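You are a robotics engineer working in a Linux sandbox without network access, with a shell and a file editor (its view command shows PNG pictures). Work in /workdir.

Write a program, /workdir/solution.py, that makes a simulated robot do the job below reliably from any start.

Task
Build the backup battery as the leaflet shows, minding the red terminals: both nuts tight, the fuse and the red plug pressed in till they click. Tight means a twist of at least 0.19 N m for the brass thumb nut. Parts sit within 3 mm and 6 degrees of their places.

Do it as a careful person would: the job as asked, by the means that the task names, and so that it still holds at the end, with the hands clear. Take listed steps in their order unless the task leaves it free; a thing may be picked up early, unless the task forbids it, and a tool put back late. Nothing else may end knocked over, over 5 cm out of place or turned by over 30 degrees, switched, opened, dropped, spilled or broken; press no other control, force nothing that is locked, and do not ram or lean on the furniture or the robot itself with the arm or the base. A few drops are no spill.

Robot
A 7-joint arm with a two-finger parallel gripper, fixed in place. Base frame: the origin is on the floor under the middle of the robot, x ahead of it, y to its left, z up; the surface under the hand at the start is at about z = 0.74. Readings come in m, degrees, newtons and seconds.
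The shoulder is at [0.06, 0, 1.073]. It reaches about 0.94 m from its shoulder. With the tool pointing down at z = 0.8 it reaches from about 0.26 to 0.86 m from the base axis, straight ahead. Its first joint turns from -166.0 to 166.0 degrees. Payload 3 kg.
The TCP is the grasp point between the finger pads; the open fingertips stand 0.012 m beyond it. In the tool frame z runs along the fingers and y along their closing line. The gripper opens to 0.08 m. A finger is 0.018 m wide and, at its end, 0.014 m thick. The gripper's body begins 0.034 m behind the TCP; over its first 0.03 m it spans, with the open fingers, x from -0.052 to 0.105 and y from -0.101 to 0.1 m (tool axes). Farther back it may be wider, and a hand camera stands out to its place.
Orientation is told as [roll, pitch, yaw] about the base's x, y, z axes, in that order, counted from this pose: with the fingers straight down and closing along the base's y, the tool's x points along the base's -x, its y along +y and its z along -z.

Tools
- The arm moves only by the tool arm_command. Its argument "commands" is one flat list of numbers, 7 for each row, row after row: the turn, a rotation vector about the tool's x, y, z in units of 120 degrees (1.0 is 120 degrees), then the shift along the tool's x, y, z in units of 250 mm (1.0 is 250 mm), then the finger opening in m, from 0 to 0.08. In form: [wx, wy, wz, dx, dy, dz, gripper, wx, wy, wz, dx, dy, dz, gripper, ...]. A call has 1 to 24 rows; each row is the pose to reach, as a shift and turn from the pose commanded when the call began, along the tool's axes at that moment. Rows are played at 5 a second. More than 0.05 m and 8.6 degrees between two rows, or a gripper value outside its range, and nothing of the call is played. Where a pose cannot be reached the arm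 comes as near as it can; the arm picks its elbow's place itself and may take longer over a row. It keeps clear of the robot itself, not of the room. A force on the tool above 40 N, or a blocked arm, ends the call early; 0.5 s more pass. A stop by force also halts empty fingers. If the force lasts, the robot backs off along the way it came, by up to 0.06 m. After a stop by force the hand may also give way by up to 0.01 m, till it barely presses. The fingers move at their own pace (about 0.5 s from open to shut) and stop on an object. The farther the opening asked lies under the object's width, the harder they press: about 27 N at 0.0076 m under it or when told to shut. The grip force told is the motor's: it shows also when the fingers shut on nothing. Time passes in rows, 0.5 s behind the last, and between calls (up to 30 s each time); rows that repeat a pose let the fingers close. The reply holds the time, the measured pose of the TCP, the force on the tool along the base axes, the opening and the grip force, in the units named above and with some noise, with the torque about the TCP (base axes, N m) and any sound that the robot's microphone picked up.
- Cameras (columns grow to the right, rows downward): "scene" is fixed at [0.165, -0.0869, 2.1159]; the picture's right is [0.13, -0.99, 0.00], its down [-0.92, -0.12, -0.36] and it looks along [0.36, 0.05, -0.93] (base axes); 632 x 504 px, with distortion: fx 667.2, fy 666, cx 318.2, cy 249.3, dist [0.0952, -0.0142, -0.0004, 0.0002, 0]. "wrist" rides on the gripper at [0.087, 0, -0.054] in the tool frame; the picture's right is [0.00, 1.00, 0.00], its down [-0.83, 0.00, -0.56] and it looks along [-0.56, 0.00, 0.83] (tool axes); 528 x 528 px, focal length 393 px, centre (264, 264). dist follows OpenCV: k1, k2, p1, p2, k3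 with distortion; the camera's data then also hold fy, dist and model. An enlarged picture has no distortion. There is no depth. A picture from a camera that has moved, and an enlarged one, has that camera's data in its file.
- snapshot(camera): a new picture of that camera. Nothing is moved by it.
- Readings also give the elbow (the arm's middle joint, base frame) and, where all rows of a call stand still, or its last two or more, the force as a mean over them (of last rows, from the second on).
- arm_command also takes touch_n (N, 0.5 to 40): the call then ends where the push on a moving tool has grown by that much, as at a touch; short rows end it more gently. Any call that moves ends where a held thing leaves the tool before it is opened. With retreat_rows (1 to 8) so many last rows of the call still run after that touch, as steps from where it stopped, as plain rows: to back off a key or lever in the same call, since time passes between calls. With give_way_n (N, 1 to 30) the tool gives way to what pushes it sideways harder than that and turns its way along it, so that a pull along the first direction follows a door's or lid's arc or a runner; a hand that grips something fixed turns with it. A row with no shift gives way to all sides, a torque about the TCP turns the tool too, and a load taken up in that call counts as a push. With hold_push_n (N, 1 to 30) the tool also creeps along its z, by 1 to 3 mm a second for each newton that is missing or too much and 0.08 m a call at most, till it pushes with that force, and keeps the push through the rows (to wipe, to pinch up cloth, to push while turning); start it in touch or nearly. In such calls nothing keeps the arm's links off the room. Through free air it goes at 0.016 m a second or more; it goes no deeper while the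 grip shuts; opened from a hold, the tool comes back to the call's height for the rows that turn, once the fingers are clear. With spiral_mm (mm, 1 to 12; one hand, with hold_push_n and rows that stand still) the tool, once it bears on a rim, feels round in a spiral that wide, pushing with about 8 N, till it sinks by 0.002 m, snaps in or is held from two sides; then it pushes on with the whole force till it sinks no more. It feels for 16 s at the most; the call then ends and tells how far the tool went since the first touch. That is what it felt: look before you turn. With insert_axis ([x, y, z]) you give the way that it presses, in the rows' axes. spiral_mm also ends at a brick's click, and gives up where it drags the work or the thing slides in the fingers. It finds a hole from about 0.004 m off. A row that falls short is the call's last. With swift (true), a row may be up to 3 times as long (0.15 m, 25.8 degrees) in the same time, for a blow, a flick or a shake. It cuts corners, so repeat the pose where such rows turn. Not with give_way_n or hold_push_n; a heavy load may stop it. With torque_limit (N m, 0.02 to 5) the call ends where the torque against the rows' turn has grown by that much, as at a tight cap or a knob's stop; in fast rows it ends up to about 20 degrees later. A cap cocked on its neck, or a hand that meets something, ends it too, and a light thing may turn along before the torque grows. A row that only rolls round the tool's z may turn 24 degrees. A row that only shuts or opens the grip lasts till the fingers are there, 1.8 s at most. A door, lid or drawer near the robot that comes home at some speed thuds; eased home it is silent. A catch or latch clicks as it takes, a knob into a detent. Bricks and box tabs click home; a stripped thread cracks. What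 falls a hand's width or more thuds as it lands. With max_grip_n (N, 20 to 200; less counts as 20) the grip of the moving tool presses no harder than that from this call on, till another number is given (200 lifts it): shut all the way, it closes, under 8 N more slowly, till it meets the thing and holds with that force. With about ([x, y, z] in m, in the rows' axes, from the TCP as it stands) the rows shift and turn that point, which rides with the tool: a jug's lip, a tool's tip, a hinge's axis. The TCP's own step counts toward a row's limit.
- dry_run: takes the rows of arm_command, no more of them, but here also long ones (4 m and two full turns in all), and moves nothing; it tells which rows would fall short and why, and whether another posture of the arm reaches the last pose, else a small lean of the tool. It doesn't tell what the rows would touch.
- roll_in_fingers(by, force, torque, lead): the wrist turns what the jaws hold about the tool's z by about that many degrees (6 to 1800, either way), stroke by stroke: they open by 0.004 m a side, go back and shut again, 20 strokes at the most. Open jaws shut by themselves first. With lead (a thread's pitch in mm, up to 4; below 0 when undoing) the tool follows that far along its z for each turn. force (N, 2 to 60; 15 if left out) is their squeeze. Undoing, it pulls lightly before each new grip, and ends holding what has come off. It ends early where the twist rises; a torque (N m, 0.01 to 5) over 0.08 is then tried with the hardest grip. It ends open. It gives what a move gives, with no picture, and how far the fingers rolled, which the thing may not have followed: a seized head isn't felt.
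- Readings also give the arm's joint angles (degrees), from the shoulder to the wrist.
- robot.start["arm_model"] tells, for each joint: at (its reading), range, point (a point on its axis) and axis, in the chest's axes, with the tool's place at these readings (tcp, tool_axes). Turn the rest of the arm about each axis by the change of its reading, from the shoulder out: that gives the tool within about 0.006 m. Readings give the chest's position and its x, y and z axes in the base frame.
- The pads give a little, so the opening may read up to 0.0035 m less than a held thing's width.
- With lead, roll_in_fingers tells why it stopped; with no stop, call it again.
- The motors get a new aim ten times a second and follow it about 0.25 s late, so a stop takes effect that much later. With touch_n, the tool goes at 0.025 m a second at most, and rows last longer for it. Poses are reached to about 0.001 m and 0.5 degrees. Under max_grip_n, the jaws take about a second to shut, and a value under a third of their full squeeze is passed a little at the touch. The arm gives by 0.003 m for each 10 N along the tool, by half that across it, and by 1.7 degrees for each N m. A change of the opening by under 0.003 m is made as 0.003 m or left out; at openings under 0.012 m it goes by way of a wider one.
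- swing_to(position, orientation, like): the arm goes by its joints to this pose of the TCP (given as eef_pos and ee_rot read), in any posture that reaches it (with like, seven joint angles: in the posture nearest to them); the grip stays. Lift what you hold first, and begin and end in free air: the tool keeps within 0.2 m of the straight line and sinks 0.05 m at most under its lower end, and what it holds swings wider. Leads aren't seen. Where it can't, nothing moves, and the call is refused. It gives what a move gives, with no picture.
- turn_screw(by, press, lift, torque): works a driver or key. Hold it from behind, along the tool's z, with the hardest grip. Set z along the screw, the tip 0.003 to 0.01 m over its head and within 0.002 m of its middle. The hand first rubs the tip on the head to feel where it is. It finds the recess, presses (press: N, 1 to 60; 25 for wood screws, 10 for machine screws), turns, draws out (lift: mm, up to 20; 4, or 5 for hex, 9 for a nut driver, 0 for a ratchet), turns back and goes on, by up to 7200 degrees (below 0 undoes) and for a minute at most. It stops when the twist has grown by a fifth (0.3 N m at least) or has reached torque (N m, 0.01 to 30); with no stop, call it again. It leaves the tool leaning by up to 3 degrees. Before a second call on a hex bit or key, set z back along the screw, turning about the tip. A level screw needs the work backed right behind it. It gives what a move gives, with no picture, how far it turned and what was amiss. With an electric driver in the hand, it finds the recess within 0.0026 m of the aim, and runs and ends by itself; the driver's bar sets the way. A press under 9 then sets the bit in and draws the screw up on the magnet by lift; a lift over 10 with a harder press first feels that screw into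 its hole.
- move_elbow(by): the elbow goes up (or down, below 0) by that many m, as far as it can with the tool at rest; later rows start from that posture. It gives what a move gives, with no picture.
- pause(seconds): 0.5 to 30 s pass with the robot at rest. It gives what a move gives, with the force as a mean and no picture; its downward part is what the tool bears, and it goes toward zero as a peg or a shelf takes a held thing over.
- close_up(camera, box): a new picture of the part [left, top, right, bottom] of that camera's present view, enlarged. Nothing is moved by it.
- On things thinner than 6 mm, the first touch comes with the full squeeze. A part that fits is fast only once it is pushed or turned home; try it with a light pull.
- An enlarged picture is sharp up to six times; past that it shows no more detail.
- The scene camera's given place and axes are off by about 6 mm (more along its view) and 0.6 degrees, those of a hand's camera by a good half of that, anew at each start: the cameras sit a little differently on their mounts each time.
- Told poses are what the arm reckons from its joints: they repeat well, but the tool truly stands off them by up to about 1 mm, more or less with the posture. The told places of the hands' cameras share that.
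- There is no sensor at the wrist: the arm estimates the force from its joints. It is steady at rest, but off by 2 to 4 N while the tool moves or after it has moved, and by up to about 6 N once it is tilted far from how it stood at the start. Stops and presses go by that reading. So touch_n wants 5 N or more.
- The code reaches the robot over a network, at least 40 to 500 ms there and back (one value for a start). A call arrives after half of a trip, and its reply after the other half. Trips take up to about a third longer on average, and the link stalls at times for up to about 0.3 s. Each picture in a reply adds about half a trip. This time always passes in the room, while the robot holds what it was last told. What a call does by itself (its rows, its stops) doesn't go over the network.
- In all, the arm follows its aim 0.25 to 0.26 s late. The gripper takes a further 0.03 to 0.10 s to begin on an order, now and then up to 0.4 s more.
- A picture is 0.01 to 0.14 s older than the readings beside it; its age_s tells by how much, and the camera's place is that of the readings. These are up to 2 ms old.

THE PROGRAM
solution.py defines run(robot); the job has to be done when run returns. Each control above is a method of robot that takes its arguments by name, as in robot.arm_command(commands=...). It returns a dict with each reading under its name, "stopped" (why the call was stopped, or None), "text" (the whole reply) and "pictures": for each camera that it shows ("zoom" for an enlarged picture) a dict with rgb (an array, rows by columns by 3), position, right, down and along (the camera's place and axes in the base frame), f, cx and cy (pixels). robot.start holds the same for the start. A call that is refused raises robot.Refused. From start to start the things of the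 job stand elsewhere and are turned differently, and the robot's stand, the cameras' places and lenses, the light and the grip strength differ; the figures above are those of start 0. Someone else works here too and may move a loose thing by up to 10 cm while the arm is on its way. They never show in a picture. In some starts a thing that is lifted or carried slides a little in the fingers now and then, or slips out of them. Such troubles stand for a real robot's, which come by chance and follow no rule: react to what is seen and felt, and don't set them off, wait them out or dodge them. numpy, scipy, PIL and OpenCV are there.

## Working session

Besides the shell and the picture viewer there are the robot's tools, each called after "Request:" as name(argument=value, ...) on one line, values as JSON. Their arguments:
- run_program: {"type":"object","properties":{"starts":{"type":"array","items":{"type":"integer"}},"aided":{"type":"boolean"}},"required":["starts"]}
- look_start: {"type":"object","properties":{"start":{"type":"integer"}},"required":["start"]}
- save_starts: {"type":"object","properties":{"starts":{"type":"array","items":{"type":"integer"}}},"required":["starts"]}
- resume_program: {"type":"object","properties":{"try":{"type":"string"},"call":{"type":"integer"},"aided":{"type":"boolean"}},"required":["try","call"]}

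Start 0 reads:
t: 0.0
eef_pos: [0.414, -0.1812, 1.0258]
ee_rot: [0.0, 0.0, 0.0]
wrist_force: [0.0, 0.0, 0.0]
torque: [0.0, 0.0, 0.0]
opening: 0.08
grip_force: 0.0
joint angles: [-6.9, -24.4, -19.9, 149.5, -10.0, 54.0, -19.2]
elbow: [-0.0029, -0.021, 1.3929]
chest position: [-0.0002, -0.0001, 1.073]
chest axes: [[1.0, 0.0, 0.0], [0.0, 1.0, 0.0], [0.0, 0.0, 1.0]]
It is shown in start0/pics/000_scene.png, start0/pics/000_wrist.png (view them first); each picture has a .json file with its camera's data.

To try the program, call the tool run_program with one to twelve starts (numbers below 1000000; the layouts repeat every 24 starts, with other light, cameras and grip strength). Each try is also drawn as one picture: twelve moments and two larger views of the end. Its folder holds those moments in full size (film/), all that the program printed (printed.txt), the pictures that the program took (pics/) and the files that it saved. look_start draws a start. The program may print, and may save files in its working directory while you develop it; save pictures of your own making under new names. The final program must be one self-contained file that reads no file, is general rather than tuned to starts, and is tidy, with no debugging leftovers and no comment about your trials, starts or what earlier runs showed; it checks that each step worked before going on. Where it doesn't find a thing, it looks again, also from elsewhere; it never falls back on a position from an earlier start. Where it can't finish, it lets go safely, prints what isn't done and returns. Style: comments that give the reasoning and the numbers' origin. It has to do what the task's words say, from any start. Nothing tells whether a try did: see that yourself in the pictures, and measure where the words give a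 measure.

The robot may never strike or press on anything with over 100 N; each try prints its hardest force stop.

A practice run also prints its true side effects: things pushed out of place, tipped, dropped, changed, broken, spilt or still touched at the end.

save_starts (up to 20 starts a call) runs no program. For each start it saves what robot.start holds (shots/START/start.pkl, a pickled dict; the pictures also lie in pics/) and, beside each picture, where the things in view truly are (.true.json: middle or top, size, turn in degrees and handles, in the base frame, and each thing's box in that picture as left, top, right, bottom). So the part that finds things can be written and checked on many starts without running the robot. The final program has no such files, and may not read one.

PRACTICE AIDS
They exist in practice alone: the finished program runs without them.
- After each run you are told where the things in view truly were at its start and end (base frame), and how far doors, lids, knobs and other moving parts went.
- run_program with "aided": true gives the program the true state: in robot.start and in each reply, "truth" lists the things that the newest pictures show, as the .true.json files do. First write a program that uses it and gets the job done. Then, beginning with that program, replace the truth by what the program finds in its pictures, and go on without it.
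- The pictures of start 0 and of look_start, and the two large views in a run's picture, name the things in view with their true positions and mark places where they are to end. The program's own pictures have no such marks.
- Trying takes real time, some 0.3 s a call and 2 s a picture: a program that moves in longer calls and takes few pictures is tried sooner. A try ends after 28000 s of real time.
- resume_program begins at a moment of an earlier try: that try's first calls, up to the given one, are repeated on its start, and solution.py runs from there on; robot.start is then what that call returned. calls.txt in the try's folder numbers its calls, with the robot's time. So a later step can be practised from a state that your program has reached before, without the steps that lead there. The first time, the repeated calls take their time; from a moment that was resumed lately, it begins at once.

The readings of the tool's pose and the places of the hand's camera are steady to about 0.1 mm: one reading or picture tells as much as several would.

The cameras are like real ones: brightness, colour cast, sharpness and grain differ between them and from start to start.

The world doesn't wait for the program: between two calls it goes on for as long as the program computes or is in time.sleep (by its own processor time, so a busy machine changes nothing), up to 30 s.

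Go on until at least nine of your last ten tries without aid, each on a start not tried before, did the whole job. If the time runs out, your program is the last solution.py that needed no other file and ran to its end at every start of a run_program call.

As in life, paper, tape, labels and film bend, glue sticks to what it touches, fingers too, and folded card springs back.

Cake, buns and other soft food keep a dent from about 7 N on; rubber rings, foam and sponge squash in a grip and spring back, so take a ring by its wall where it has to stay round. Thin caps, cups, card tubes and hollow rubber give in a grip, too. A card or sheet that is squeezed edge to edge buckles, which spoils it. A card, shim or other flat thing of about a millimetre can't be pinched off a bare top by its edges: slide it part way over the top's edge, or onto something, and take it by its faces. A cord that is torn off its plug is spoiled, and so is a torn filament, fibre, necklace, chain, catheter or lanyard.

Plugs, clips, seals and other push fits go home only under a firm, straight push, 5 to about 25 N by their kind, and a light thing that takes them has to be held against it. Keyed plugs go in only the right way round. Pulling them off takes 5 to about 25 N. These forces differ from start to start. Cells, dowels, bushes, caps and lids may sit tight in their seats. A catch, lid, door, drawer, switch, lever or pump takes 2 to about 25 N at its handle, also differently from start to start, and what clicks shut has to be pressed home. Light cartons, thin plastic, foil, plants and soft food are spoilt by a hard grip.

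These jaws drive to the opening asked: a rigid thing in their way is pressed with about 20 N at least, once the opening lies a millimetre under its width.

```bash
cd /workdir; ls -laR . | head -50; cat start0/pics/*.json; nproc; free -g; python3 -V; python3 -c "import cv2, scipy, numpy; print(cv2.__version__, scipy.__version__, numpy.__version__)"
```

```text
.:
total 16
drwxr-xr-x  4 agent agent 4096 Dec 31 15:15 .
drwxr-xr-x 22 root  root  4096 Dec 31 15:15 ..
drwxr-xr-x  2 agent agent 4096 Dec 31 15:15 pics
drwxr-xr-x  3 agent agent 4096 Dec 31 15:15 start0

./pics:
total 8
drwxr-xr-x 2 agent agent 4096 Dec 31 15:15 .
drwxr-xr-x 4 agent agent 4096 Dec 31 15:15 ..

./start0:
total 12
drwxr-xr-x 3 agent agent 4096 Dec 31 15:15 .
drwxr-xr-x 4 agent agent 4096 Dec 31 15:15 ..
drwxr-xr-x 2 agent agent 4096 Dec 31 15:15 pics

./start0/pics:
total 804
drwxr-xr-x 2 agent agent   4096 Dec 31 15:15 .
drwxr-xr-x 3 agent agent   4096 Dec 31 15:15 ..
-rw-r--r-- 1 agent agent    276 Jan  1  1970 000_scene.json
-rw-r--r-- 1 agent agent 467638 Jan  1  1970 000_scene.png
-rw-r--r-- 1 agent agent    196 Jan  1  1970 000_wrist.json
-rw-r--r-- 1 agent agent 334741 Jan  1  1970 000_wrist.png
{"position": [0.165, -0.0869, 2.1159], "right": [0.132, -0.9912, 0.0], "down": [-0.9247, -0.1232, -0.3603], "along": [0.3572, 0.0476, -0.9328], "f": 667.2, "cx": 318.2, "cy": 249.3, "fy": 666.0, "dist": [0.0952, -0.0142, -0.0004, 0.0002, 0], "model": "radial", "age_s": 0.098}{"position": [0.3271, -0.1809, 1.0791], "right": [0.0001, 1.0, 0.0004], "down": [0.8266, -0.0002, 0.5628], "along": [0.5628, 0.0003, -0.8266], "f": 392.7, "cx": 264.0, "cy": 264.0, "age_s": 0.078}2
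               total        used        free      shared  buff/cache   available
Mem:               3           0           3           0           0           3
Swap:              0           0           0
Python 3.13.15
4.12.0 1.16.1 2.3.5
```

View /workdir/start0/pics/000_scene.png

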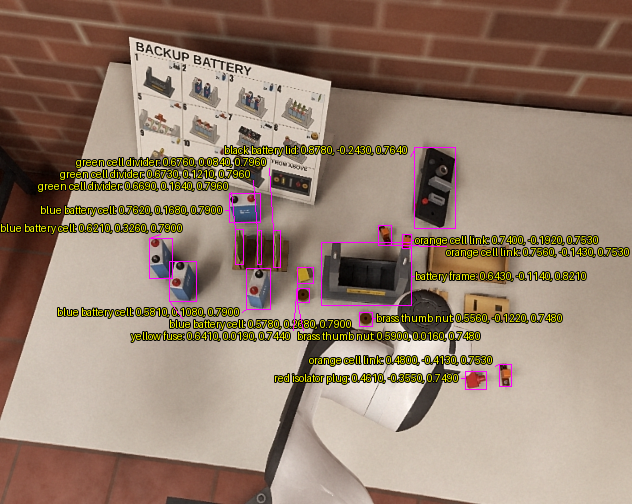

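View /workdir/start0/pics/000_wrist.png

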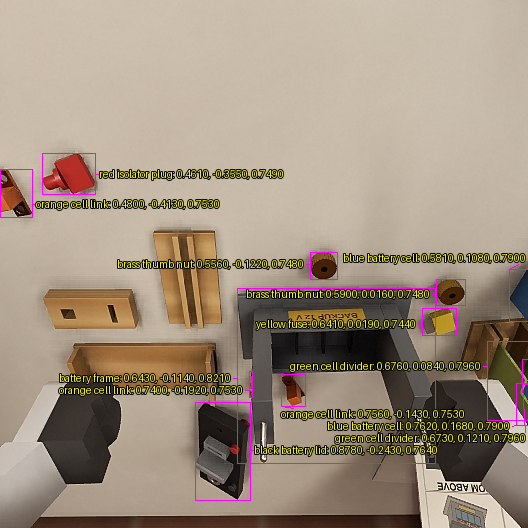

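Request:
save_starts(starts=[0,1,2,3,4,5,6,7,8,9,10,11])

```text
shots/0: start.pkl, pics/000_scene.true.json, pics/000_wrist.true.json
shots/1: start.pkl, pics/000_scene.true.json, pics/000_wrist.true.json
shots/2: start.pkl, pics/000_scene.true.json, pics/000_wrist.true.json
shots/3: start.pkl, pics/000_scene.true.json, pics/000_wrist.true.json
shots/4: start.pkl, pics/000_scene.true.json, pics/000_wrist.true.json
shots/5: start.pkl, pics/000_scene.true.json, pics/000_wrist.true.json
shots/6: start.pkl, pics/000_scene.true.json, pics/000_wrist.true.json
shots/7: start.pkl, pics/000_scene.true.json, pics/000_wrist.true.json
shots/8: start.pkl, pics/000_scene.true.json, pics/000_wrist.true.json
shots/9: start.pkl, pics/000_scene.true.json, pics/000_wrist.true.json
shots/10: start.pkl, pics/000_scene.true.json, pics/000_wrist.true.json
shots/11: start.pkl, pics/000_scene.true.json, pics/000_wrist.true.json
```

```bash
cd /workdir; cat > solution.py <<'E'
import numpy as np
from PIL import Image
def run(robot):
    print(robot.start.keys())
    print(robot.start['text'])
    print(robot.start['arm_model'])
    print([m for m in dir(robot) if not m.startswith('_')])
    for i,b in enumerate([[120,30,340,210],[130,35,235,120],[225,50,335,135],[130,90,235,180],[225,110,335,210],[315,230,420,310],[395,140,475,235],[140,180,300,320],[410,230,520,340],[450,350,530,400]]):
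        r=robot.close_up(camera='scene',box=b)
        print(r['text'])
        print({k:v for k,v in r['pictures']['zoom'].items() if k!='rgb'}, r['pictures']['zoom']['rgb'].shape)
E
```

```text
(no output)
```

Request:
run_program(starts=[0], aided=true)

```text
start 0: the program ran to its end; ended at 3 s after 10 calls; force stops 0; side effects: none; picture: runs/002_start0/film.png
truly, at the start (base frame, m): battery frame middle [0.643, -0.114, 0.821], turned -88.0 degrees; blue battery cell middle [0.621, 0.326, 0.79], turned -75.0 degrees; blue battery cell middle [0.581, 0.108, 0.79], turned 83.0 degrees; blue battery cell middle [0.762, 0.168, 0.79], turned -168.0 degrees; blue battery cell middle [0.578, 0.268, 0.79], turned 90.0 degrees; green cell divider middle [0.669, 0.164, 0.796], turned -85.0 degrees; orange cell link middle [0.48, -0.413, 0.753], turned -170.0 degrees; green cell divider middle [0.673, 0.121, 0.796], turned -85.0 degrees; orange cell link middle [0.74, -0.192, 0.753], turned -6.0 degrees; green cell divider middle [0.676, 0.084, 0.796], turned -85.0 degrees; orange cell link middle [0.756, -0.143, 0.753], turned -152.0 degrees; black battery lid middle [0.878, -0.243, 0.764], turned -4.0 degrees; brass thumb nut middle [0.59, 0.016, 0.748], turned -86.0 degrees; brass thumb nut middle [0.556, -0.122, 0.748], turned -64.0 degrees; yellow fuse middle [0.641, 0.019, 0.744], turned -65.0 degrees; red isolator plug middle [0.461, -0.355, 0.749], turned 105.0 degrees
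truly, at the end (base frame, m): battery frame middle [0.643, -0.114, 0.821], turned -88.0 degrees; blue battery cell middle [0.621, 0.326, 0.79], turned -75.0 degrees; blue battery cell middle [0.581, 0.108, 0.79], turned 83.0 degrees; blue battery cell middle [0.762, 0.168, 0.79], turned -168.0 degrees; blue battery cell middle [0.578, 0.268, 0.79], turned 90.0 degrees; green cell divider middle [0.669, 0.164, 0.796], turned -85.0 degrees; orange cell link middle [0.48, -0.413, 0.753], turned -170.0 degrees; green cell divider middle [0.673, 0.121, 0.796], turned -85.0 degrees; orange cell link middle [0.74, -0.192, 0.753], turned -6.0 degrees; green cell divider middle [0.676, 0.084, 0.796], turned -85.0 degrees; orange cell link middle [0.756, -0.143, 0.753], turned -152.0 degrees; black battery lid middle [0.878, -0.243, 0.764], turned -4.0 degrees; brass thumb nut middle [0.59, 0.016, 0.748], turned -86.0 degrees; brass thumb nut middle [0.556, -0.122, 0.748], turned -64.0 degrees; yellow fuse middle [0.641, 0.019, 0.744], turned -65.0 degrees; red isolator plug middle [0.461, -0.355, 0.749], turned 105.0 degrees
ng': array([ 0.3572,  0.0476, -0.9328]), 'f': 3998.2, 'cx': 1120.5, 'cy': 1272.0, 'age_s': 0.104} (504, 632, 3)
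5.77 times; it has an f, cx and cy of its own
{'position': array([ 0.165 , -0.0869,  2.1159]), 'right': array([ 0.132 , -0.9912,  0.    ]), 'down': array([-0.9247, -0.1232, -0.3603]), 'along': array([ 0.3572,  0.0476, -0.9328]), 'f': 3848.3, 'cx': 535.1, 'cy': 1151.6, 'age_s': 0.087} (504, 632, 3)
5.62 times; it has an f, cx and cy of its own
{'position': array([ 0.165 , -0.0869,  2.1159]), 'right': array([ 0.132 , -0.9912,  0.    ]), 'down': array([-0.9247, -0.1232, -0.3603]), 'along': array([ 0.3572,  0.0476, -0.9328]), 'f': 3752.3, 'cx': 1073.0, 'cy': 891.2, 'age_s': 0.093} (504, 632, 3)
5.06 times; it has an f, cx and cy of its own
{'position': array([ 0.165 , -0.0869,  2.1159]), 'right': array([ 0.132 , -0.9912,  0.    ]), 'down': array([-0.9247, -0.1232, -0.3603]), 'along': array([ 0.3572,  0.0476, -0.9328]), 'f': 3376.3, 'cx': 508.9, 'cy': 702.8, 'age_s': 0.09} (504, 632, 3)
6.03 times; it has an f, cx and cy of its own
{'position': array([ 0.165 , -0.0869,  2.1159]), 'right': array([ 0.132 , -0.9912,  0.    ]), 'down': array([-0.9247, -0.1232, -0.3603]), 'along': array([ 0.3572,  0.0476, -0.9328]), 'f': 4024.4, 'cx': 19.2, 'cy': 127.2, 'age_s': 0.096} (504, 632, 3)
5.32 times; it has an f, cx and cy of its own
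{'position': array([ 0.165 , -0.0869,  2.1159]), 'right': array([ 0.132 , -0.9912,  0.    ]), 'down': array([-0.9247, -0.1232, -0.3603]), 'along': array([ 0.3572,  0.0476, -0.9328]), 'f': 3546.9, 'cx': -301.9, 'cy': 579.9, 'age_s': 0.103} (504, 632, 3)
3.60 times; it has an f, cx and cy of its own
{'position': array([ 0.165 , -0.0869,  2.1159]), 'right': array([ 0.132 , -0.9912,  0.    ]), 'down': array([-0.9247, -0.1232, -0.3603]), 'along': array([ 0.3572,  0.0476, -0.9328]), 'f': 2401.7, 'cx': 667.2, 'cy': 249.6, 'age_s': 0.086} (504, 632, 3)
4.59 times; it has an f, cx and cy of its own
{'position': array([ 0.165 , -0.0869,  2.1159]), 'right': array([ 0.132 , -0.9912,  0.    ]), 'down': array([-0.9247, -0.1232, -0.3603]), 'along': array([ 0.3572,  0.0476, -0.9328]), 'f': 3064.2, 'cx': -353.6, 'cy': 88.4, 'age_s': 0.082} (504, 632, 3)
8.03 times; it has an f, cx and cy of its own
{'position': array([ 0.165 , -0.0869,  2.1159]), 'right': array([ 0.132 , -0.9912,  0.    ]), 'down': array([-0.9247, -0.1232, -0.3603]), 'along': array([ 0.3572,  0.0476, -0.9328]), 'f': 5356.4, 'cx': -1049.1, 'cy': -749.8, 'age_s': 0.078} (504, 632, 3)
```

```bash
cd /workdir; ls -R runs shots/0; head -c 6000 runs/002_start0/printed.txt; cat shots/0/pics/000_scene.true.json
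```

```text
runs:
002_start0

runs/002_start0:
calls.txt
film
film.png
pics
printed.txt
solution.py

runs/002_start0/film:
00_0s.png
01_0s.png
02_0s.png
03_0s.png
04_0s.png
05_0s.png
06_3s.png
07_3s.png
08_3s.png
09_3s.png
10_3s.png
11_3s.png

runs/002_start0/pics:
000_scene.json
000_scene.png
000_wrist.json
000_wrist.png
001_zoom.json
001_zoom.png
002_zoom.json
002_zoom.png
003_zoom.json
003_zoom.png
004_zoom.json
004_zoom.png
005_zoom.json
005_zoom.png
006_zoom.json
006_zoom.png
007_zoom.json
007_zoom.png
008_zoom.json
008_zoom.png
009_zoom.json
009_zoom.png
010_zoom.json
010_zoom.png

shots/0:
pics
start.pkl

shots/0/pics:
000_scene.json
000_scene.png
000_scene.true.json
000_wrist.json
000_wrist.png
000_wrist.true.json
dict_keys(['stopped', 'text', 't', 'eef_pos', 'ee_rot', 'wrist_force', 'torque', 'opening', 'grip_force', 'joint angles', 'elbow', 'chest position', 'chest axes', 'truth', 'pictures', 'arm_model'])
t: 0.0
eef_pos: [0.414, -0.1812, 1.0258]
ee_rot: [0.0, 0.0, 0.0]
wrist_force: [0.0, 0.0, 0.0]
torque: [0.0, 0.0, 0.0]
opening: 0.08
grip_force: 0.0
joint angles: [-6.9, -24.4, -19.9, 149.5, -10.0, 54.0, -19.2]
elbow: [-0.0029, -0.021, 1.3929]
chest position: [-0.0002, -0.0001, 1.073]
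chest axes: [[1.0, 0.0, 0.0], [0.0, 1.0, 0.0], [0.0, 0.0, 1.0]]
{'at': [-6.88, -24.4, -19.92, 149.52, -10.02, 53.98, -19.24], 'range': [[-164.0, 164.0], [-99.0, 99.0], [-164.0, 164.0], [6.0, 174.0], [-164.0, 164.0], [-33.0, 179.0], [-209.0, 119.0]], 'point': [[0.06, 0.0, 0.0], [0.06, 0.0, 0.0], [-0.0696, 0.0156, 0.2878], [-0.0029, -0.0207, 0.3198], [0.3309, -0.1522, 0.1598], [0.3309, -0.1522, 0.1598], [0.414, -0.1812, 0.0529]], 'axis': [[0.0, 0.0, 1.0], [0.1198, 0.9928, 0.0], [-0.4102, 0.0495, 0.9107], [0.4207, 0.8962, 0.1408], [0.7639, -0.2663, -0.5878], [0.3291, 0.9443, 0.0], [0.0003, -0.0001, -1.0]], 'slides': [False, False, False, False, False, False, False], 'tcp': [0.414, -0.1812, -0.0471], 'tool_axes': [[-1.0, -0.0005, -0.0003], [-0.0005, 1.0, -0.0001], [0.0003, -0.0001, -1.0]]}
['Refused', 'start']
2.83 times; it has an f, cx and cy of its own
{'position': array([ 0.165 , -0.0869,  2.1159]), 'right': array([ 0.132 , -0.9912,  0.    ]), 'down': array([-0.9247, -0.1232, -0.3603]), 'along': array([ 0.3572,  0.0476, -0.9328]), 'f': 1886.3, 'cx': 562.9, 'cy': 614.5, 'age_s': 0.084} (504, 632, 3)
5.99 times; it has an f, cx and cy of its own
{'position': array([ 0.165 , -0.0869,  2.1159]), 'right': array([ 0.132 , -0.9912,  0.    ]), 'down': array([-0.9247, -0.1232, -0.3603]), 'along': array([ 0.3572,  0.0476, -0.9328]), 'f': 3998.2, 'cx': 1120.5, 'cy': 1272.0, 'age_s': 0.104} (504, 632, 3)
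5.77 times; it has an f, cx and cy of its own
{'position': array([ 0.165 , -0.0869,  2.1159]), 'right': array([ 0.132 , -0.9912,  0.    ]), 'down': array([-0.9247, -0.1232, -0.3603]), 'along': array([ 0.3572,  0.0476, -0.9328]), 'f': 3848.3, 'cx': 535.1, 'cy': 1151.6, 'age_s': 0.087} (504, 632, 3)
5.62 times; it has an f, cx and cy of its own
{'position': array([ 0.165 , -0.0869,  2.1159]), 'right': array([ 0.132 , -0.9912,  0.    ]), 'down': array([-0.9247, -0.1232, -0.3603]), 'along': array([ 0.3572,  0.0476, -0.9328]), 'f': 3752.3, 'cx': 1073.0, 'cy': 891.2, 'age_s': 0.093} (504, 632, 3)
5.06 times; it has an f, cx and cy of its own
{'position': array([ 0.165 , -0.0869,  2.1159]), 'right': array([ 0.132 , -0.9912,  0.    ]), 'down': array([-0.9247, -0.1232, -0.3603]), 'along': array([ 0.3572,  0.0476, -0.9328]), 'f': 3376.3, 'cx': 508.9, 'cy': 702.8, 'age_s': 0.09} (504, 632, 3)
6.03 times; it has an f, cx and cy of its own
{'position': array([ 0.165 , -0.0869,  2.1159]), 'right': array([ 0.132 , -0.9912,  0.    ]), 'down': array([-0.9247, -0.1232, -0.3603]), 'along': array([ 0.3572,  0.0476, -0.9328]), 'f': 4024.4, 'cx': 19.2, 'cy': 127.2, 'age_s': 0.096} (504, 632, 3)
5.32 times; it has an f, cx and cy of its own
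{'position': array([ 0.165 , -0.0869,  2.1159]), 'right': array([ 0.132 , -0.9912,  0.    ]), 'down': array([-0.9247, -0.1232, -0.3603]), 'along': array([ 0.3572,  0.0476, -0.9328]), 'f': 3546.9, 'cx': -301.9, 'cy': 579.9, 'age_s': 0.103} (504, 632, 3)
3.60 times; it has an f, cx and cy of its own
{'position': array([ 0.165 , -0.0869,  2.1159]), 'right': array([ 0.132 , -0.9912,  0.    ]), 'down': array([-0.9247, -0.1232, -0.3603]), 'along': array([ 0.3572,  0.0476, -0.9328]), 'f': 2401.7, 'cx': 667.2, 'cy': 249.6, 'age_s': 0.086} (504, 632, 3)
4.59 times; it has an f, cx and cy of its own
{'position': array([ 0.165 , -0.0869,  2.1159]), 'right': array([ 0.132 , -0.9912,  0.    ]), 'down': array([-0.9247, -0.1232, -0.3603]), 'along': array([ 0.3572,  0.0476, -0.9328]), 'f': 3064.2, 'cx': -353.6, 'cy': 88.4, 'age_s': 0.082} (504, 632, 3)
8.03 times; it has an f, cx and cy of its own
{'position': array([ 0.165 , -0.0869,  2.1159]), 'right': array([ 0.132 , -0.9912,  0.    ]), 'down': array([-0.9247, -0.1232, -0.3603]), 'along': array([ 0.3572,  0.0476, -0.9328]), 'f': 5356.4, 'cx': -1049.1, 'cy': -749.8, 'age_s': 0.078} (504, 632, 3)
{"time_s": 0.0, "things": [{"name": "battery frame", "centre": [0.643, -0.114, 0.821], "size": [0.19, 0.1, 0.163], "yaw": -88.0, "tilt": 0, "foot_top_z": [0.74, 0.903], "box": [321, 242, 411, 305]}, {"name": "blue battery cell", "centre": [0.621, 0.326, 0.79], "size": [0.027, 0.056, 0.101], "yaw": -75.0, "tilt": 0, "foot_top_z": [0.74, 0.841], "box": [149, 238, 172, 278]}, {"name": "blue battery cell", "centre": [0.581, 0.108, 0.79], "size": [0.027, 0.056, 0.101], "yaw": 83.0, "tilt": 0, "foot_top_z": [0.74, 0.841], "box": [246, 268, 270, 309]}, {"name": "blue battery cell", "centre": [0.762, 0.168, 0.79], "size": [0.027, 0.056, 0.101], "yaw":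 -168.0, "tilt": 0, "foot_top_z": [0.74, 0.841], "box": [229, 193, 260, 222]}, {"name": "blue battery cell", "centre": [0.578, 0.268, 0.79], "size": [0.027, 0.056, 0.101], "yaw": 90.0, "tilt": 0, "foot_top_z": [0.74, 0.841], "box": [169, 261, 196, 301]}, {"name": "green cell divider", "centre": [0.669, 0.164, 0.796], "size": [0.003, 0.055, 0.1], "yaw": -85.0, "tilt": 1, "foot_top_z": [0.746, 0.846], "box": [235, 229, 243, 264]}, {"name": "orange cell link", "centre": [0.48, -0.413, 0.753], "size": [0.045, 0.014, 0.026], "yaw": -170.0, "tilt": 0, "foot_top_z": [0.74, 0.766], "box": [499, 364, 511, 386]}, {"name": "green cell divider", "centre": [0.673, 0.121, 0.796], "size": [0.003, 0.055, 0.1], "yaw": -85.0, "tilt": 1, "foot_top_z": [0.746, 0.846], "box": [257, 230, 261, 264]}, {"name": "orange cell link", "centre": [0.74, -0.192, 0.753], "size": [0.045, 0.014, 0.026], "yaw": -6.0, "tilt": 0, "foot_top_z": [0.74, 0.766], "box": [402, 234, 411, 248]}, {"name": "green cell divider", "centre": [0.676, 0.084, 0.796], "size": [0.003, 0.055, 0.1], "yaw": -85.0, "tilt": 1, "foot_top_z": [0.746, 0.846], "box": [273, 230, 280, 267]}, {"name": "orange cell link", "centre": [0.756, -0.143, 0.753], "size": [0.045, 0.014, 0.026], "yaw": -152.0, "tilt": 0, "foot_top_z": [0.74, 0.766], "box": [378, 225, 391, 245]}, {"name": "black battery lid", "centre": [0.878, -0.243, 0.764], "size": [0.172, 0.07, 0.066], "yaw": -4.0, "tilt": 28, "foot_top_z": [0.719, 0.81], "box": [414, 147, 455, 228]}, {"name": "brass thumb nut", "centre": [0.59, 0.016, 0.748], "size": [0.025, 0.025, 0.017], "yaw": -86.0, "tilt": 0, "foot_top_z": [0.74, 0.757], "box": [297, 288, 309, 302]}, {"name": "brass thumb nut", "centre": [0.556, -0.122, 0.748], "size": [0.025, 0.025, 0.017], "yaw": -64.0, "tilt": 0, "foot_top_z":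 [0.74, 0.757], "box": [359, 312, 372, 326]}, {"name": "yellow fuse", "centre": [0.641, 0.019, 0.744], "size": [0.009, 0.029, 0.032], "yaw": -65.0, "tilt": 90, "foot_top_z": [0.74, 0.749], "box": [297, 267, 313, 283]}, {"name": "red isolator plug", "centre": [0.461, -0.355, 0.749], "size": [0.02, 0.03, 0.038], "yaw": 105.0, "tilt": 108, "foot_top_z": [0.733, 0.764], "box": [465, 371, 486, 389]}]}
```

View /workdir/runs/002_start0/pics/001_zoom.png

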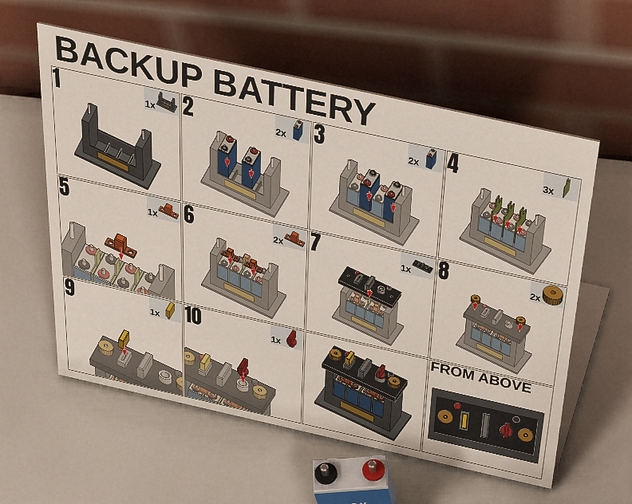

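```bash
cd /workdir; mkdir -p tmp; cat > mont.py <<'E'
import sys
from PIL import Image
def mont(fs,out,cols=2,scale=1):
    ims=[Image.open(f).convert('RGB') if isinstance(f,str) else Image.fromarray(f) for f in fs]
    ims=[i.resize((int(i.width*scale),int(i.height*scale)),Image.LANCZOS) for i in ims]
    w=max(i.width for i in ims);h=max(i.height for i in ims)
    rows=(len(ims)+cols-1)//cols
    M=Image.new('RGB',(w*cols,h*rows))
    for k,i in enumerate(ims): M.paste(i,((k%cols)*w,(k//cols)*h))
    M.save(out)
if __name__=='__main__':
    mont(sys.argv[4:],sys.argv[1],int(sys.argv[2]),float(sys.argv[3]))
E
python3 mont.py tmp/a.png 2 1.4 runs/002_start0/pics/00[2-5]_zoom.png; python3 mont.py tmp/b.png 2 1.2 runs/002_start0/pics/00[6-9]_zoom.png
```

```text
(no output)
```

View /workdir/tmp/a.png

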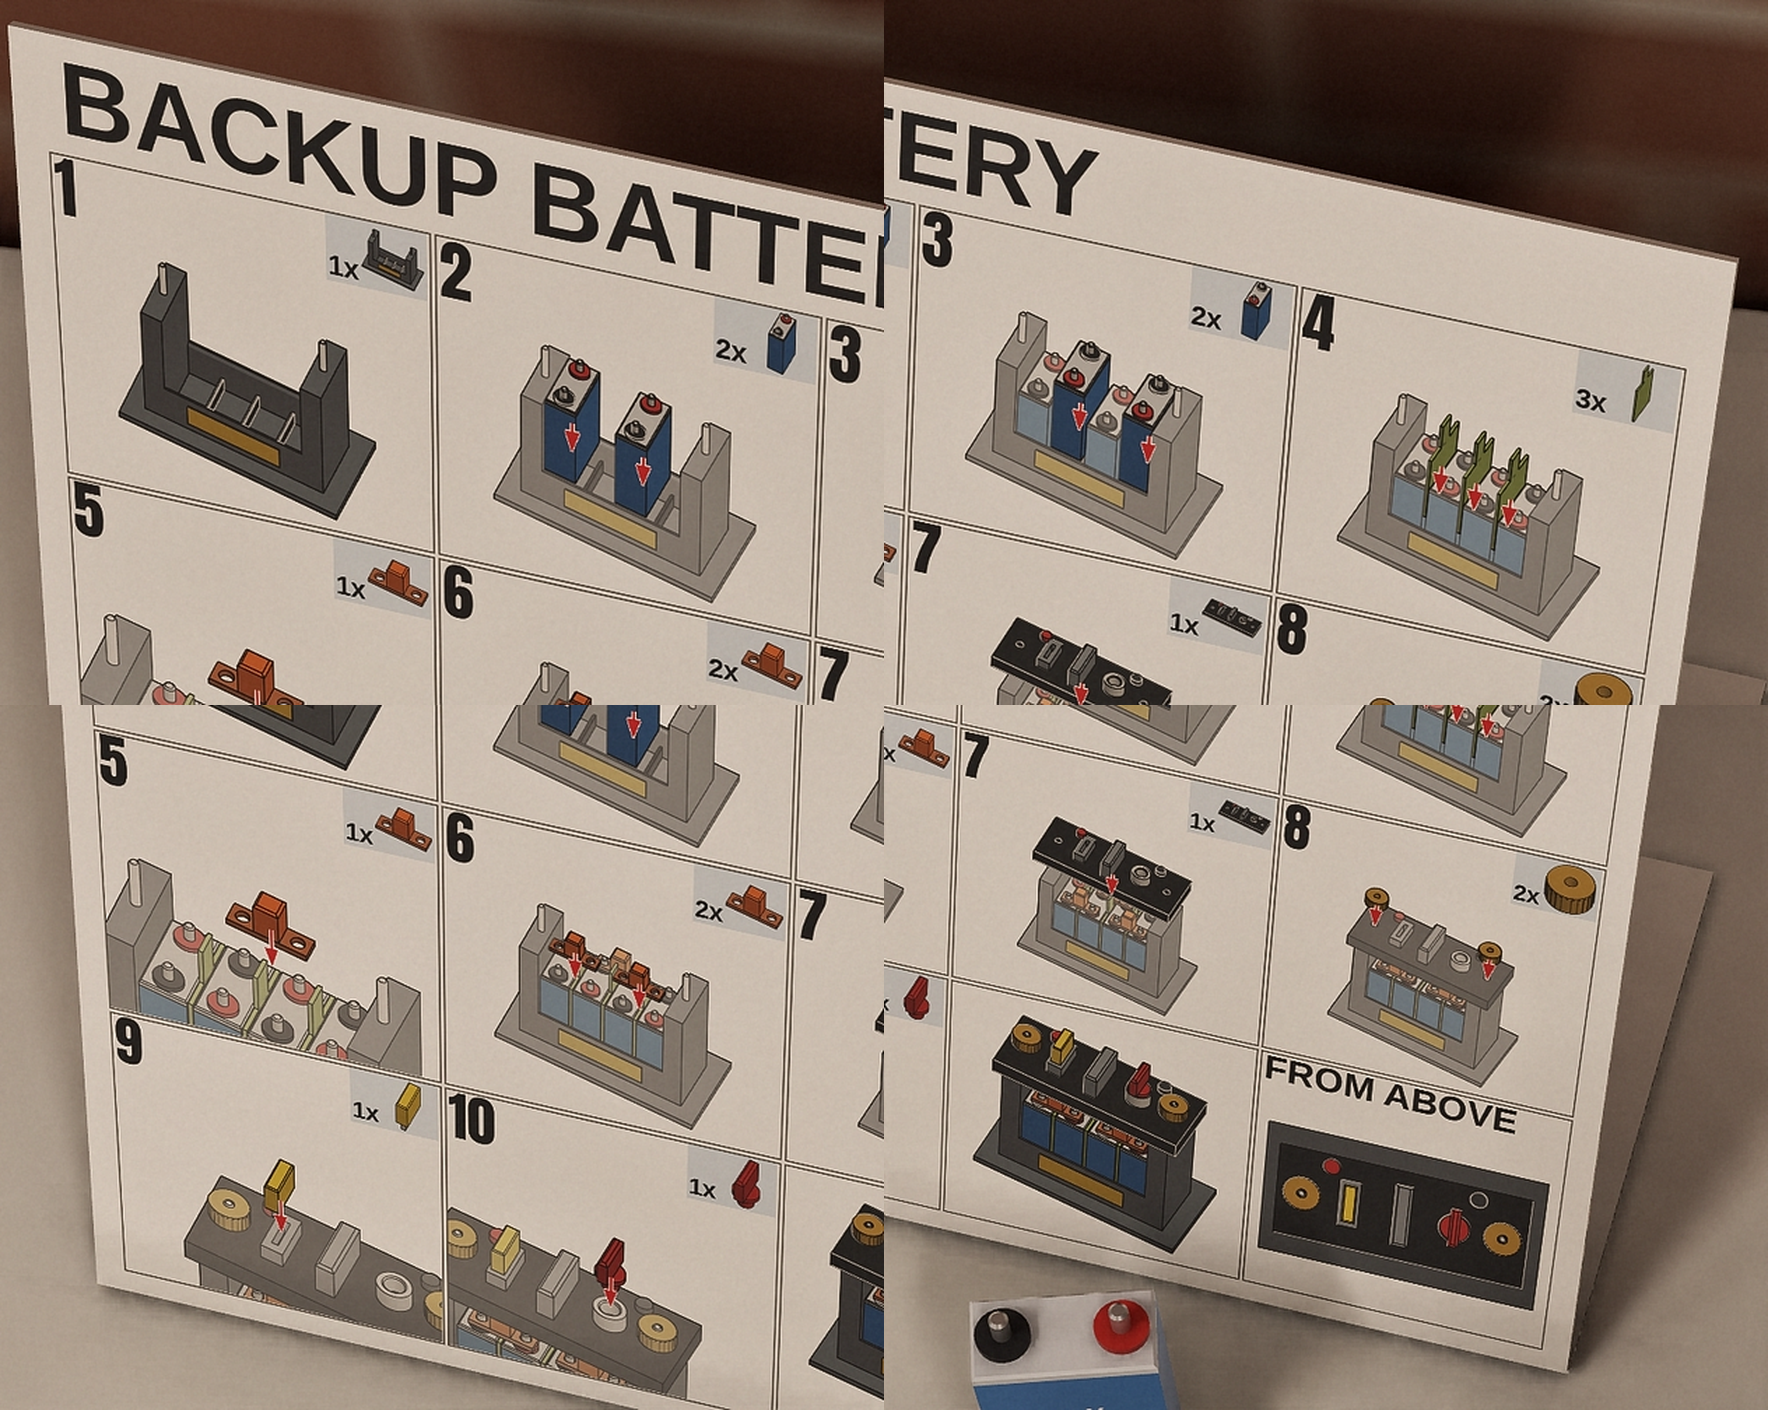

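View /workdir/tmp/b.png

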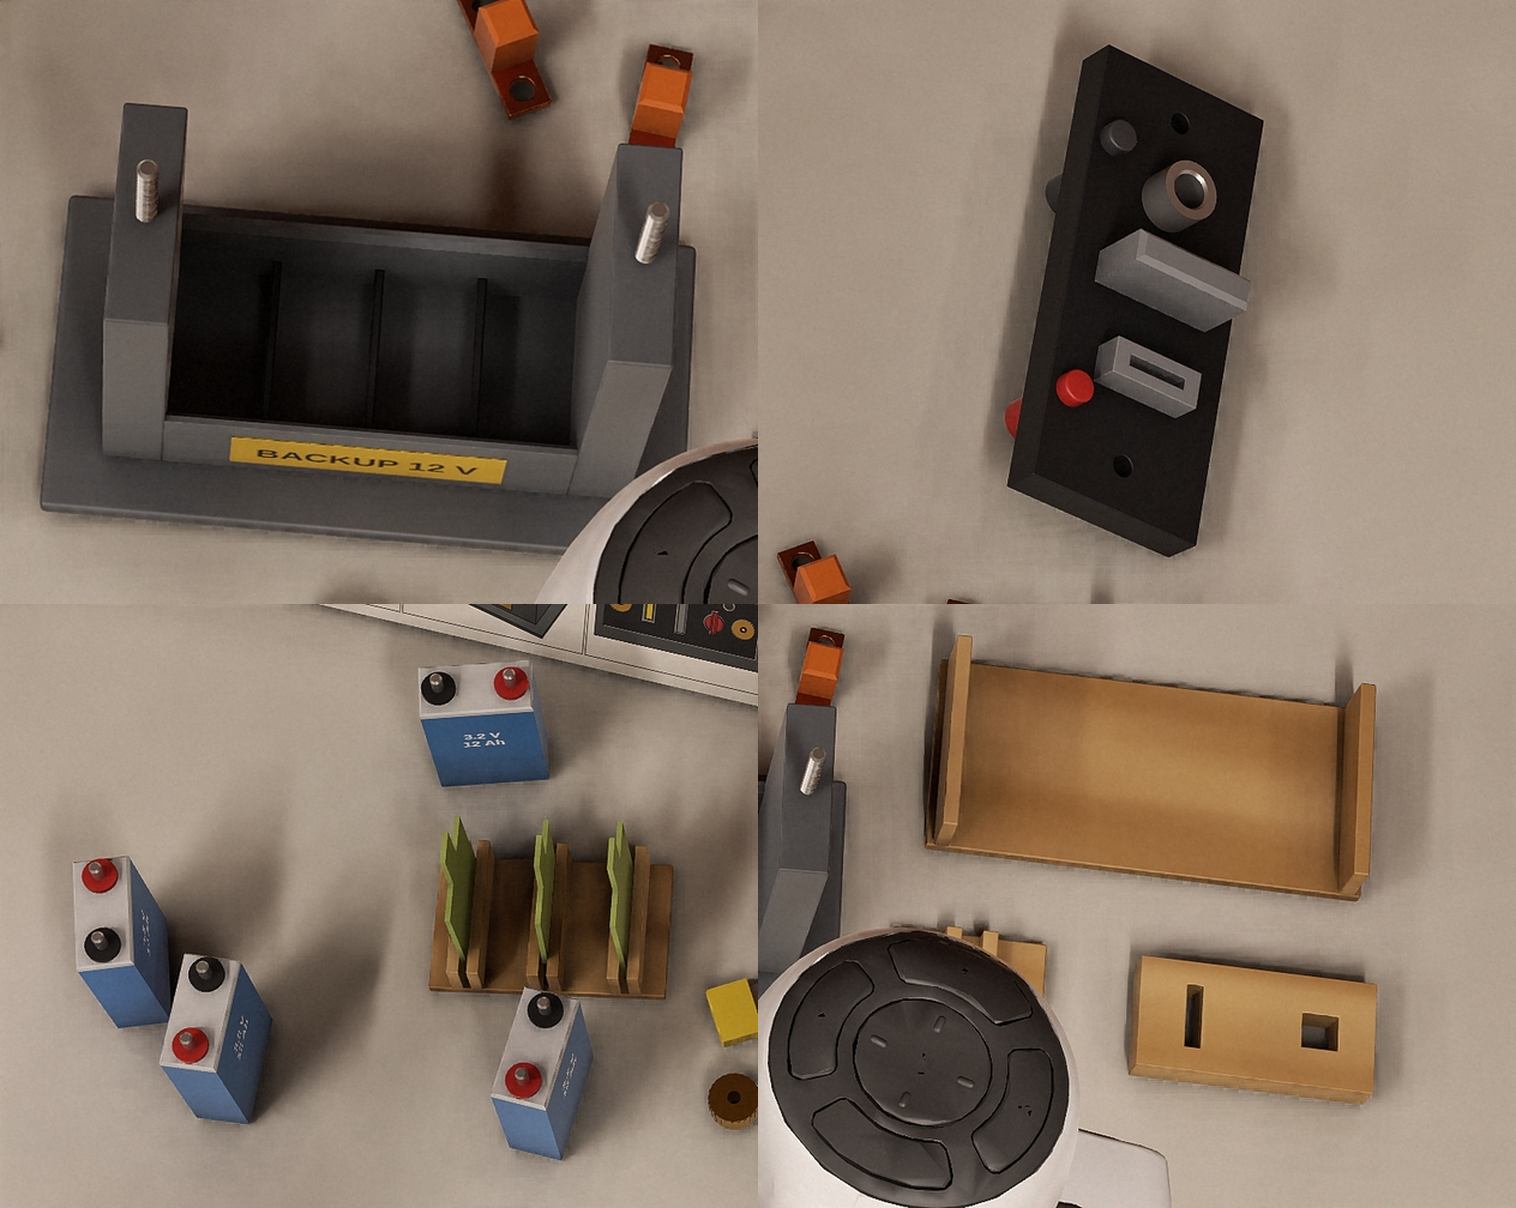

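```bash
cd /workdir; cat > tmp/v.py <<'E'
import pickle,json,sys
sys.path.insert(0,'.')
from mont import mont
S=[pickle.load(open(f'shots/{i}/start.pkl','rb')) for i in range(12)]
mont([s['pictures']['scene']['rgb'] for s in S[:6]],'tmp/a.png',3)
mont([s['pictures']['scene']['rgb'] for s in S[6:]],'tmp/b.png',3)
for i,s in enumerate(S):
    print('start',i,s['eef_pos'],s['ee_rot'],s['chest position'],s['pictures']['scene']['position'],s['pictures']['scene']['along'],s['pictures']['scene']['f'],s['pictures']['wrist']['f'],s['pictures']['scene']['rgb'].shape,s['pictures']['wrist']['rgb'].shape)
    T=json.load(open(f'shots/{i}/pics/000_scene.true.json'))['things']
    print('  ','; '.join(f"{t['name'].split()[-1]} {t['centre'][0]:.2f},{t['centre'][1]:.2f},{t['centre'][2]:.3f} y{t['yaw']:.0f}"+(f" t{t['tilt']}" if t['tilt'] else '') for t in sorted(T,key=lambda t:t['name'])))
E
python3 tmp/v.py
```

```text
start 0 [0.414, -0.1812, 1.0258] [0.0, 0.0, 0.0] [-0.0002, -0.0001, 1.073] [ 0.165  -0.0869  2.1159] [ 0.3572  0.0476 -0.9328] 667.2 392.7 (504, 632, 3) (528, 528, 3)
   frame 0.64,-0.11,0.821 y-88; lid 0.88,-0.24,0.764 y-4 t28; cell 0.62,0.33,0.790 y-75; cell 0.58,0.11,0.790 y83; cell 0.76,0.17,0.790 y-168; cell 0.58,0.27,0.790 y90; nut 0.59,0.02,0.748 y-86; nut 0.56,-0.12,0.748 y-64; divider 0.67,0.16,0.796 y-85 t1; divider 0.67,0.12,0.796 y-85 t1; divider 0.68,0.08,0.796 y-85 t1; link 0.48,-0.41,0.753 y-170; link 0.74,-0.19,0.753 y-6; link 0.76,-0.14,0.753 y-152; plug 0.46,-0.35,0.749 y105 t108; fuse 0.64,0.02,0.744 y-65 t90
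start 1 [0.3825, 0.2991, 1.0946] [0.1, 0.0, 0.0] [0.0001, 0.0001, 1.0732] [0.1511 0.9511 1.3904] [ 0.482  -0.6492 -0.5884] 575.2 392.7 (504, 632, 3) (528, 528, 3)
   frame 0.54,0.30,0.821 y49; lid 0.70,0.21,0.777 y-91 t4; cell 0.39,0.40,0.790 y62; cell 0.57,0.55,0.790 y-58; cell 0.72,0.40,0.790 y-12; cell 0.55,0.68,0.790 y51; nut 0.79,0.23,0.748 y16; nut 0.60,-0.07,0.748 y120; divider 0.70,0.56,0.796 y-93 t1; divider 0.70,0.52,0.796 y-93 t1; divider 0.70,0.48,0.796 y-93 t1; link 0.58,-0.10,0.753 y99; link 0.60,0.13,0.767 y87; link 0.79,0.12,0.753 y-2; plug 0.84,0.11,0.749 y-178 t108; fuse 0.69,-0.11,0.744 y157 t90
start 2 [0.3605, -0.1583, 1.1064] [0.0, 0.1, 0.0] [0.0001, -0.0001, 1.073] [0.3325 0.2187 1.8809] [ 0.2382 -0.1122 -0.9647] 553.4 392.7 (504, 632, 3) (528, 528, 3)
   frame 0.65,-0.02,0.821 y-77; lid 0.80,-0.20,0.764 y-96 t28; cell 0.42,0.32,0.790 y7; cell 0.57,0.25,0.790 y2; cell 0.76,0.18,0.790 y-144; cell 0.76,0.03,0.790 y-159; nut 0.47,-0.28,0.748 y-80; nut 0.53,-0.02,0.748 y-142; divider 0.64,0.23,0.796 y-80 t1; divider 0.65,0.19,0.796 y-80 t1; divider 0.66,0.15,0.796 y-80 t1; link 0.51,0.08,0.753 y-39; link 0.44,-0.06,0.753 y-98; link 0.46,-0.37,0.753 y-161; plug 0.61,-0.42,0.749 y93 t108; fuse 0.50,-0.41,0.744 y173 t90
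start 3 [0.2204, 0.4905, 1.1219] [0.0, 0.0, 0.1] [0.0001, -0.0, 1.073] [0.1947 0.2205 1.8132] [ 0.2439  0.1357 -0.9602] 477.5 392.7 (504, 632, 3) (528, 528, 3)
   frame 0.55,0.40,0.821 y-40; lid 0.81,0.28,0.780 y125 t1; cell 0.69,0.49,0.790 y-111; cell 0.27,0.46,0.790 y124; cell 0.41,0.35,0.790 y14; cell 0.36,0.43,0.790 y44; nut 0.70,0.13,0.748 y165; nut 0.74,0.54,0.748 y147; divider 0.38,0.60,0.796 y-40 t1; divider 0.41,0.57,0.796 y-40 t1; divider 0.44,0.55,0.796 y-40 t1; link 0.48,0.32,0.753 y22; link 0.61,0.56,0.753 y-25; link 0.51,0.18,0.753 y110; plug 0.44,0.18,0.749 y129 t108; fuse 0.63,0.45,0.744 y63 t90
start 4 [0.2029, 0.4619, 1.0248] [0.0, 0.0, 0.0] [-0.0002, -0.0, 1.073] [0.3978 0.0954 1.8644] [-0.0074  0.4233 -0.906 ] 525.0 392.7 (504, 632, 3) (528, 528, 3)
   frame 0.50,0.54,0.821 y-44; lid 0.56,0.64,0.764 y-61 t28; cell 0.36,0.39,0.790 y-126; cell 0.15,0.75,0.790 y150; cell 0.22,0.57,0.790 y114; cell 0.32,0.53,0.790 y93; nut 0.67,0.52,0.748 y108; nut 0.59,0.24,0.748 y-84; divider 0.35,0.76,0.796 y-30 t1; divider 0.39,0.73,0.796 y-30 t1; divider 0.42,0.72,0.796 y-30 t1; link 0.52,0.32,0.753 y94; link 0.80,0.30,0.753 y120; link 0.70,0.32,0.769 y-34; plug 0.38,0.46,0.749 y-83 t108; fuse 0.81,0.22,0.744 y16 t90
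start 5 [0.397, 0.0611, 1.0923] [0.0, 0.0, 0.0] [0.0003, 0.0, 1.0728] [0.1827 0.3713 1.9051] [ 0.1616  0.1334 -0.9778] 543.5 392.7 (504, 632, 3) (528, 528, 3)
   frame 0.47,0.50,0.821 y-43; lid 0.57,0.62,0.764 y126 t28; cell 0.25,0.38,0.790 y19; cell 0.39,0.73,0.790 y46; cell 0.40,0.42,0.790 y133; cell 0.16,0.59,0.790 y86; nut 0.36,0.35,0.748 y139; nut 0.66,0.12,0.748 y-122; divider 0.23,0.64,0.796 y-17 t1; divider 0.27,0.63,0.796 y-17 t1; divider 0.31,0.62,0.796 y-17 t1; link 0.26,0.48,0.753 y87; link 0.56,0.15,0.753 y-180; link 0.71,0.20,0.753 y-55; plug 0.43,0.35,0.749 y-121 t108; fuse 0.52,0.23,0.744 y-110 t90
start 6 [0.3032, 0.3788, 1.1194] [0.0, 0.0, 0.0] [-0.0001, -0.0001, 1.0731] [0.2429 0.392  1.8425] [ 0.123   0.0934 -0.988 ] 544.2 392.7 (504, 632, 3) (528, 528, 3)
   frame 0.42,0.36,0.821 y52; lid 0.78,0.40,0.764 y-45 t28; cell 0.27,0.43,0.790 y101; cell 0.24,0.75,0.790 y-9; cell 0.26,0.57,0.790 y127; cell 0.19,0.47,0.790 y-90; nut 0.40,0.52,0.748 y175; nut 0.64,0.12,0.748 y-1; divider 0.33,0.69,0.796 y-49 t1; divider 0.35,0.66,0.796 y-49 t1; divider 0.38,0.63,0.796 y-49 t1; link 0.47,0.60,0.753 y-70; link 0.58,0.54,0.753 y108; link 0.57,0.40,0.758 y-8 t14; plug 0.54,0.57,0.749 y-76 t108; fuse 0.66,0.59,0.744 y-121 t90
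start 7 [0.2942, -0.3043, 1.1081] [-0.1, 0.1, 0.1] [0.0002, -0.0001, 1.073] [0.2944 0.1991 1.75  ] [ 0.2371 -0.2323 -0.9433] 543.8 392.7 (504, 632, 3) (528, 528, 3)
   frame 0.63,-0.00,0.821 y-93; lid 0.80,-0.26,0.768 y-175 t27; cell 0.74,0.07,0.790 y30; cell 0.45,0.01,0.790 y-155; cell 0.48,0.11,0.790 y-93; cell 0.60,0.32,0.790 y54; nut 0.43,-0.16,0.748 y-38; nut 0.52,-0.01,0.748 y-89; divider 0.72,0.28,0.796 y-104 t1; divider 0.71,0.24,0.796 y-104 t1; divider 0.70,0.20,0.796 y-104 t1; link 0.57,-0.34,0.753 y-54; link 0.51,0.05,0.753 y56; link 0.52,-0.21,0.750 y-52 t99; plug 0.49,-0.08,0.749 y-65 t108; fuse 0.72,-0.09,0.744 y-107 t90
start 8 [0.2785, 0.3974, 1.1188] [0.0, 0.0, 0.0] [0.0001, 0.0001, 1.0729] [0.3407 0.3309 1.8926] [ 0.0897  0.1424 -0.9857] 464.8 392.7 (504, 632, 3) (528, 528, 3)
   frame 0.53,0.56,0.821 y38; lid 0.82,0.37,0.769 y-157 t26; cell 0.55,0.37,0.790 y125; cell 0.19,0.59,0.790 y57; cell 0.45,0.32,0.790 y144; cell 0.27,0.57,0.790 y143; nut 0.64,0.47,0.748 y104; nut 0.88,0.26,0.748 y-134; divider 0.35,0.67,0.796 y-74 t1; divider 0.36,0.63,0.796 y-74 t1; divider 0.38,0.59,0.796 y-74 t1; link 0.52,0.27,0.757 y-56 t10; link 0.66,0.53,0.753 y71; link 0.66,0.13,0.753 y135; plug 0.62,0.41,0.749 y-164 t108; fuse 0.43,0.43,0.744 y144 t90
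start 9 [0.445, 0.3244, 1.0647] [0.0, 0.0, 0.0] [0.0001, 0.0001, 1.073] [0.3322 0.32   1.9079] [ 0.1933  0.0276 -0.9808] 493.9 392.7 (504, 632, 3) (528, 528, 3)
   frame 0.48,0.27,0.821 y13; lid 0.76,0.17,0.779 y6 t12; cell 0.50,0.57,0.790 y-177; cell 0.76,0.40,0.790 y138; cell 0.76,0.26,0.790 y9; cell 0.45,0.46,0.790 y47; nut 0.43,0.10,0.748 y82; nut 0.69,-0.05,0.748 y-120; divider 0.65,0.59,0.796 y-76 t1; divider 0.66,0.55,0.796 y-76 t1; divider 0.67,0.51,0.796 y-76 t1; link 0.63,0.23,0.753 y27; link 0.50,-0.01,0.753 y-70; link 0.68,0.33,0.753 y150; plug 0.82,0.04,0.749 y25 t108; fuse 0.66,0.15,0.744 y-2 t90
start 10 [0.5274, -0.0026, 1.0525] [0.0, 0.0, -0.1] [0.0001, 0.0, 1.073] [0.2205 0.2786 2.1607] [ 0.2353  0.082  -0.9685] 667.2 392.7 (504, 632, 3) (528, 528, 3)
   frame 0.55,0.48,0.821 y-45; lid 0.78,0.47,0.778 y-69 t9; cell 0.52,0.73,0.790 y-77; cell 0.35,0.79,0.790 y174; cell 0.44,0.35,0.790 y-138; cell 0.25,0.55,0.790 y146; nut 0.81,0.19,0.748 y123; nut 0.58,0.25,0.748 y123; divider 0.33,0.66,0.796 y-35 t1; divider 0.36,0.64,0.796 y-35 t1; divider 0.40,0.61,0.796 y-35 t1; link 0.45,0.45,0.753 y167; link 0.67,0.60,0.753 y174; link 0.67,0.17,0.753 y-145; plug 0.52,0.35,0.749 y-109 t108; fuse 0.49,0.27,0.744 y-5 t90
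start 11 [0.3993, 0.1257, 1.0891] [0.0, 0.0, 0.0] [0.0001, 0.0001, 1.0728] [0.423  0.0646 1.8065] [ 0.2045  0.0136 -0.9788] 462.4 392.7 (504, 632, 3) (528, 528, 3)
   frame 0.64,0.01,0.821 y-80; lid 0.92,-0.13,0.768 y61 t30; cell 0.45,0.26,0.790 y132; cell 0.53,0.06,0.790 y-128; cell 0.55,0.22,0.790 y59; cell 0.76,0.18,0.790 y48; nut 0.52,0.00,0.748 y153; nut 0.46,-0.21,0.748 y-40; divider 0.65,0.27,0.796 y-79 t1; divider 0.65,0.22,0.796 y-79 t1; divider 0.66,0.19,0.796 y-79 t1; link 0.45,-0.13,0.753 y122; link 0.68,-0.36,0.753 y163; link 0.52,-0.20,0.753 y-1; plug 0.43,0.02,0.749 y104 t108; fuse 0.55,-0.29,0.744 y21 t90
```

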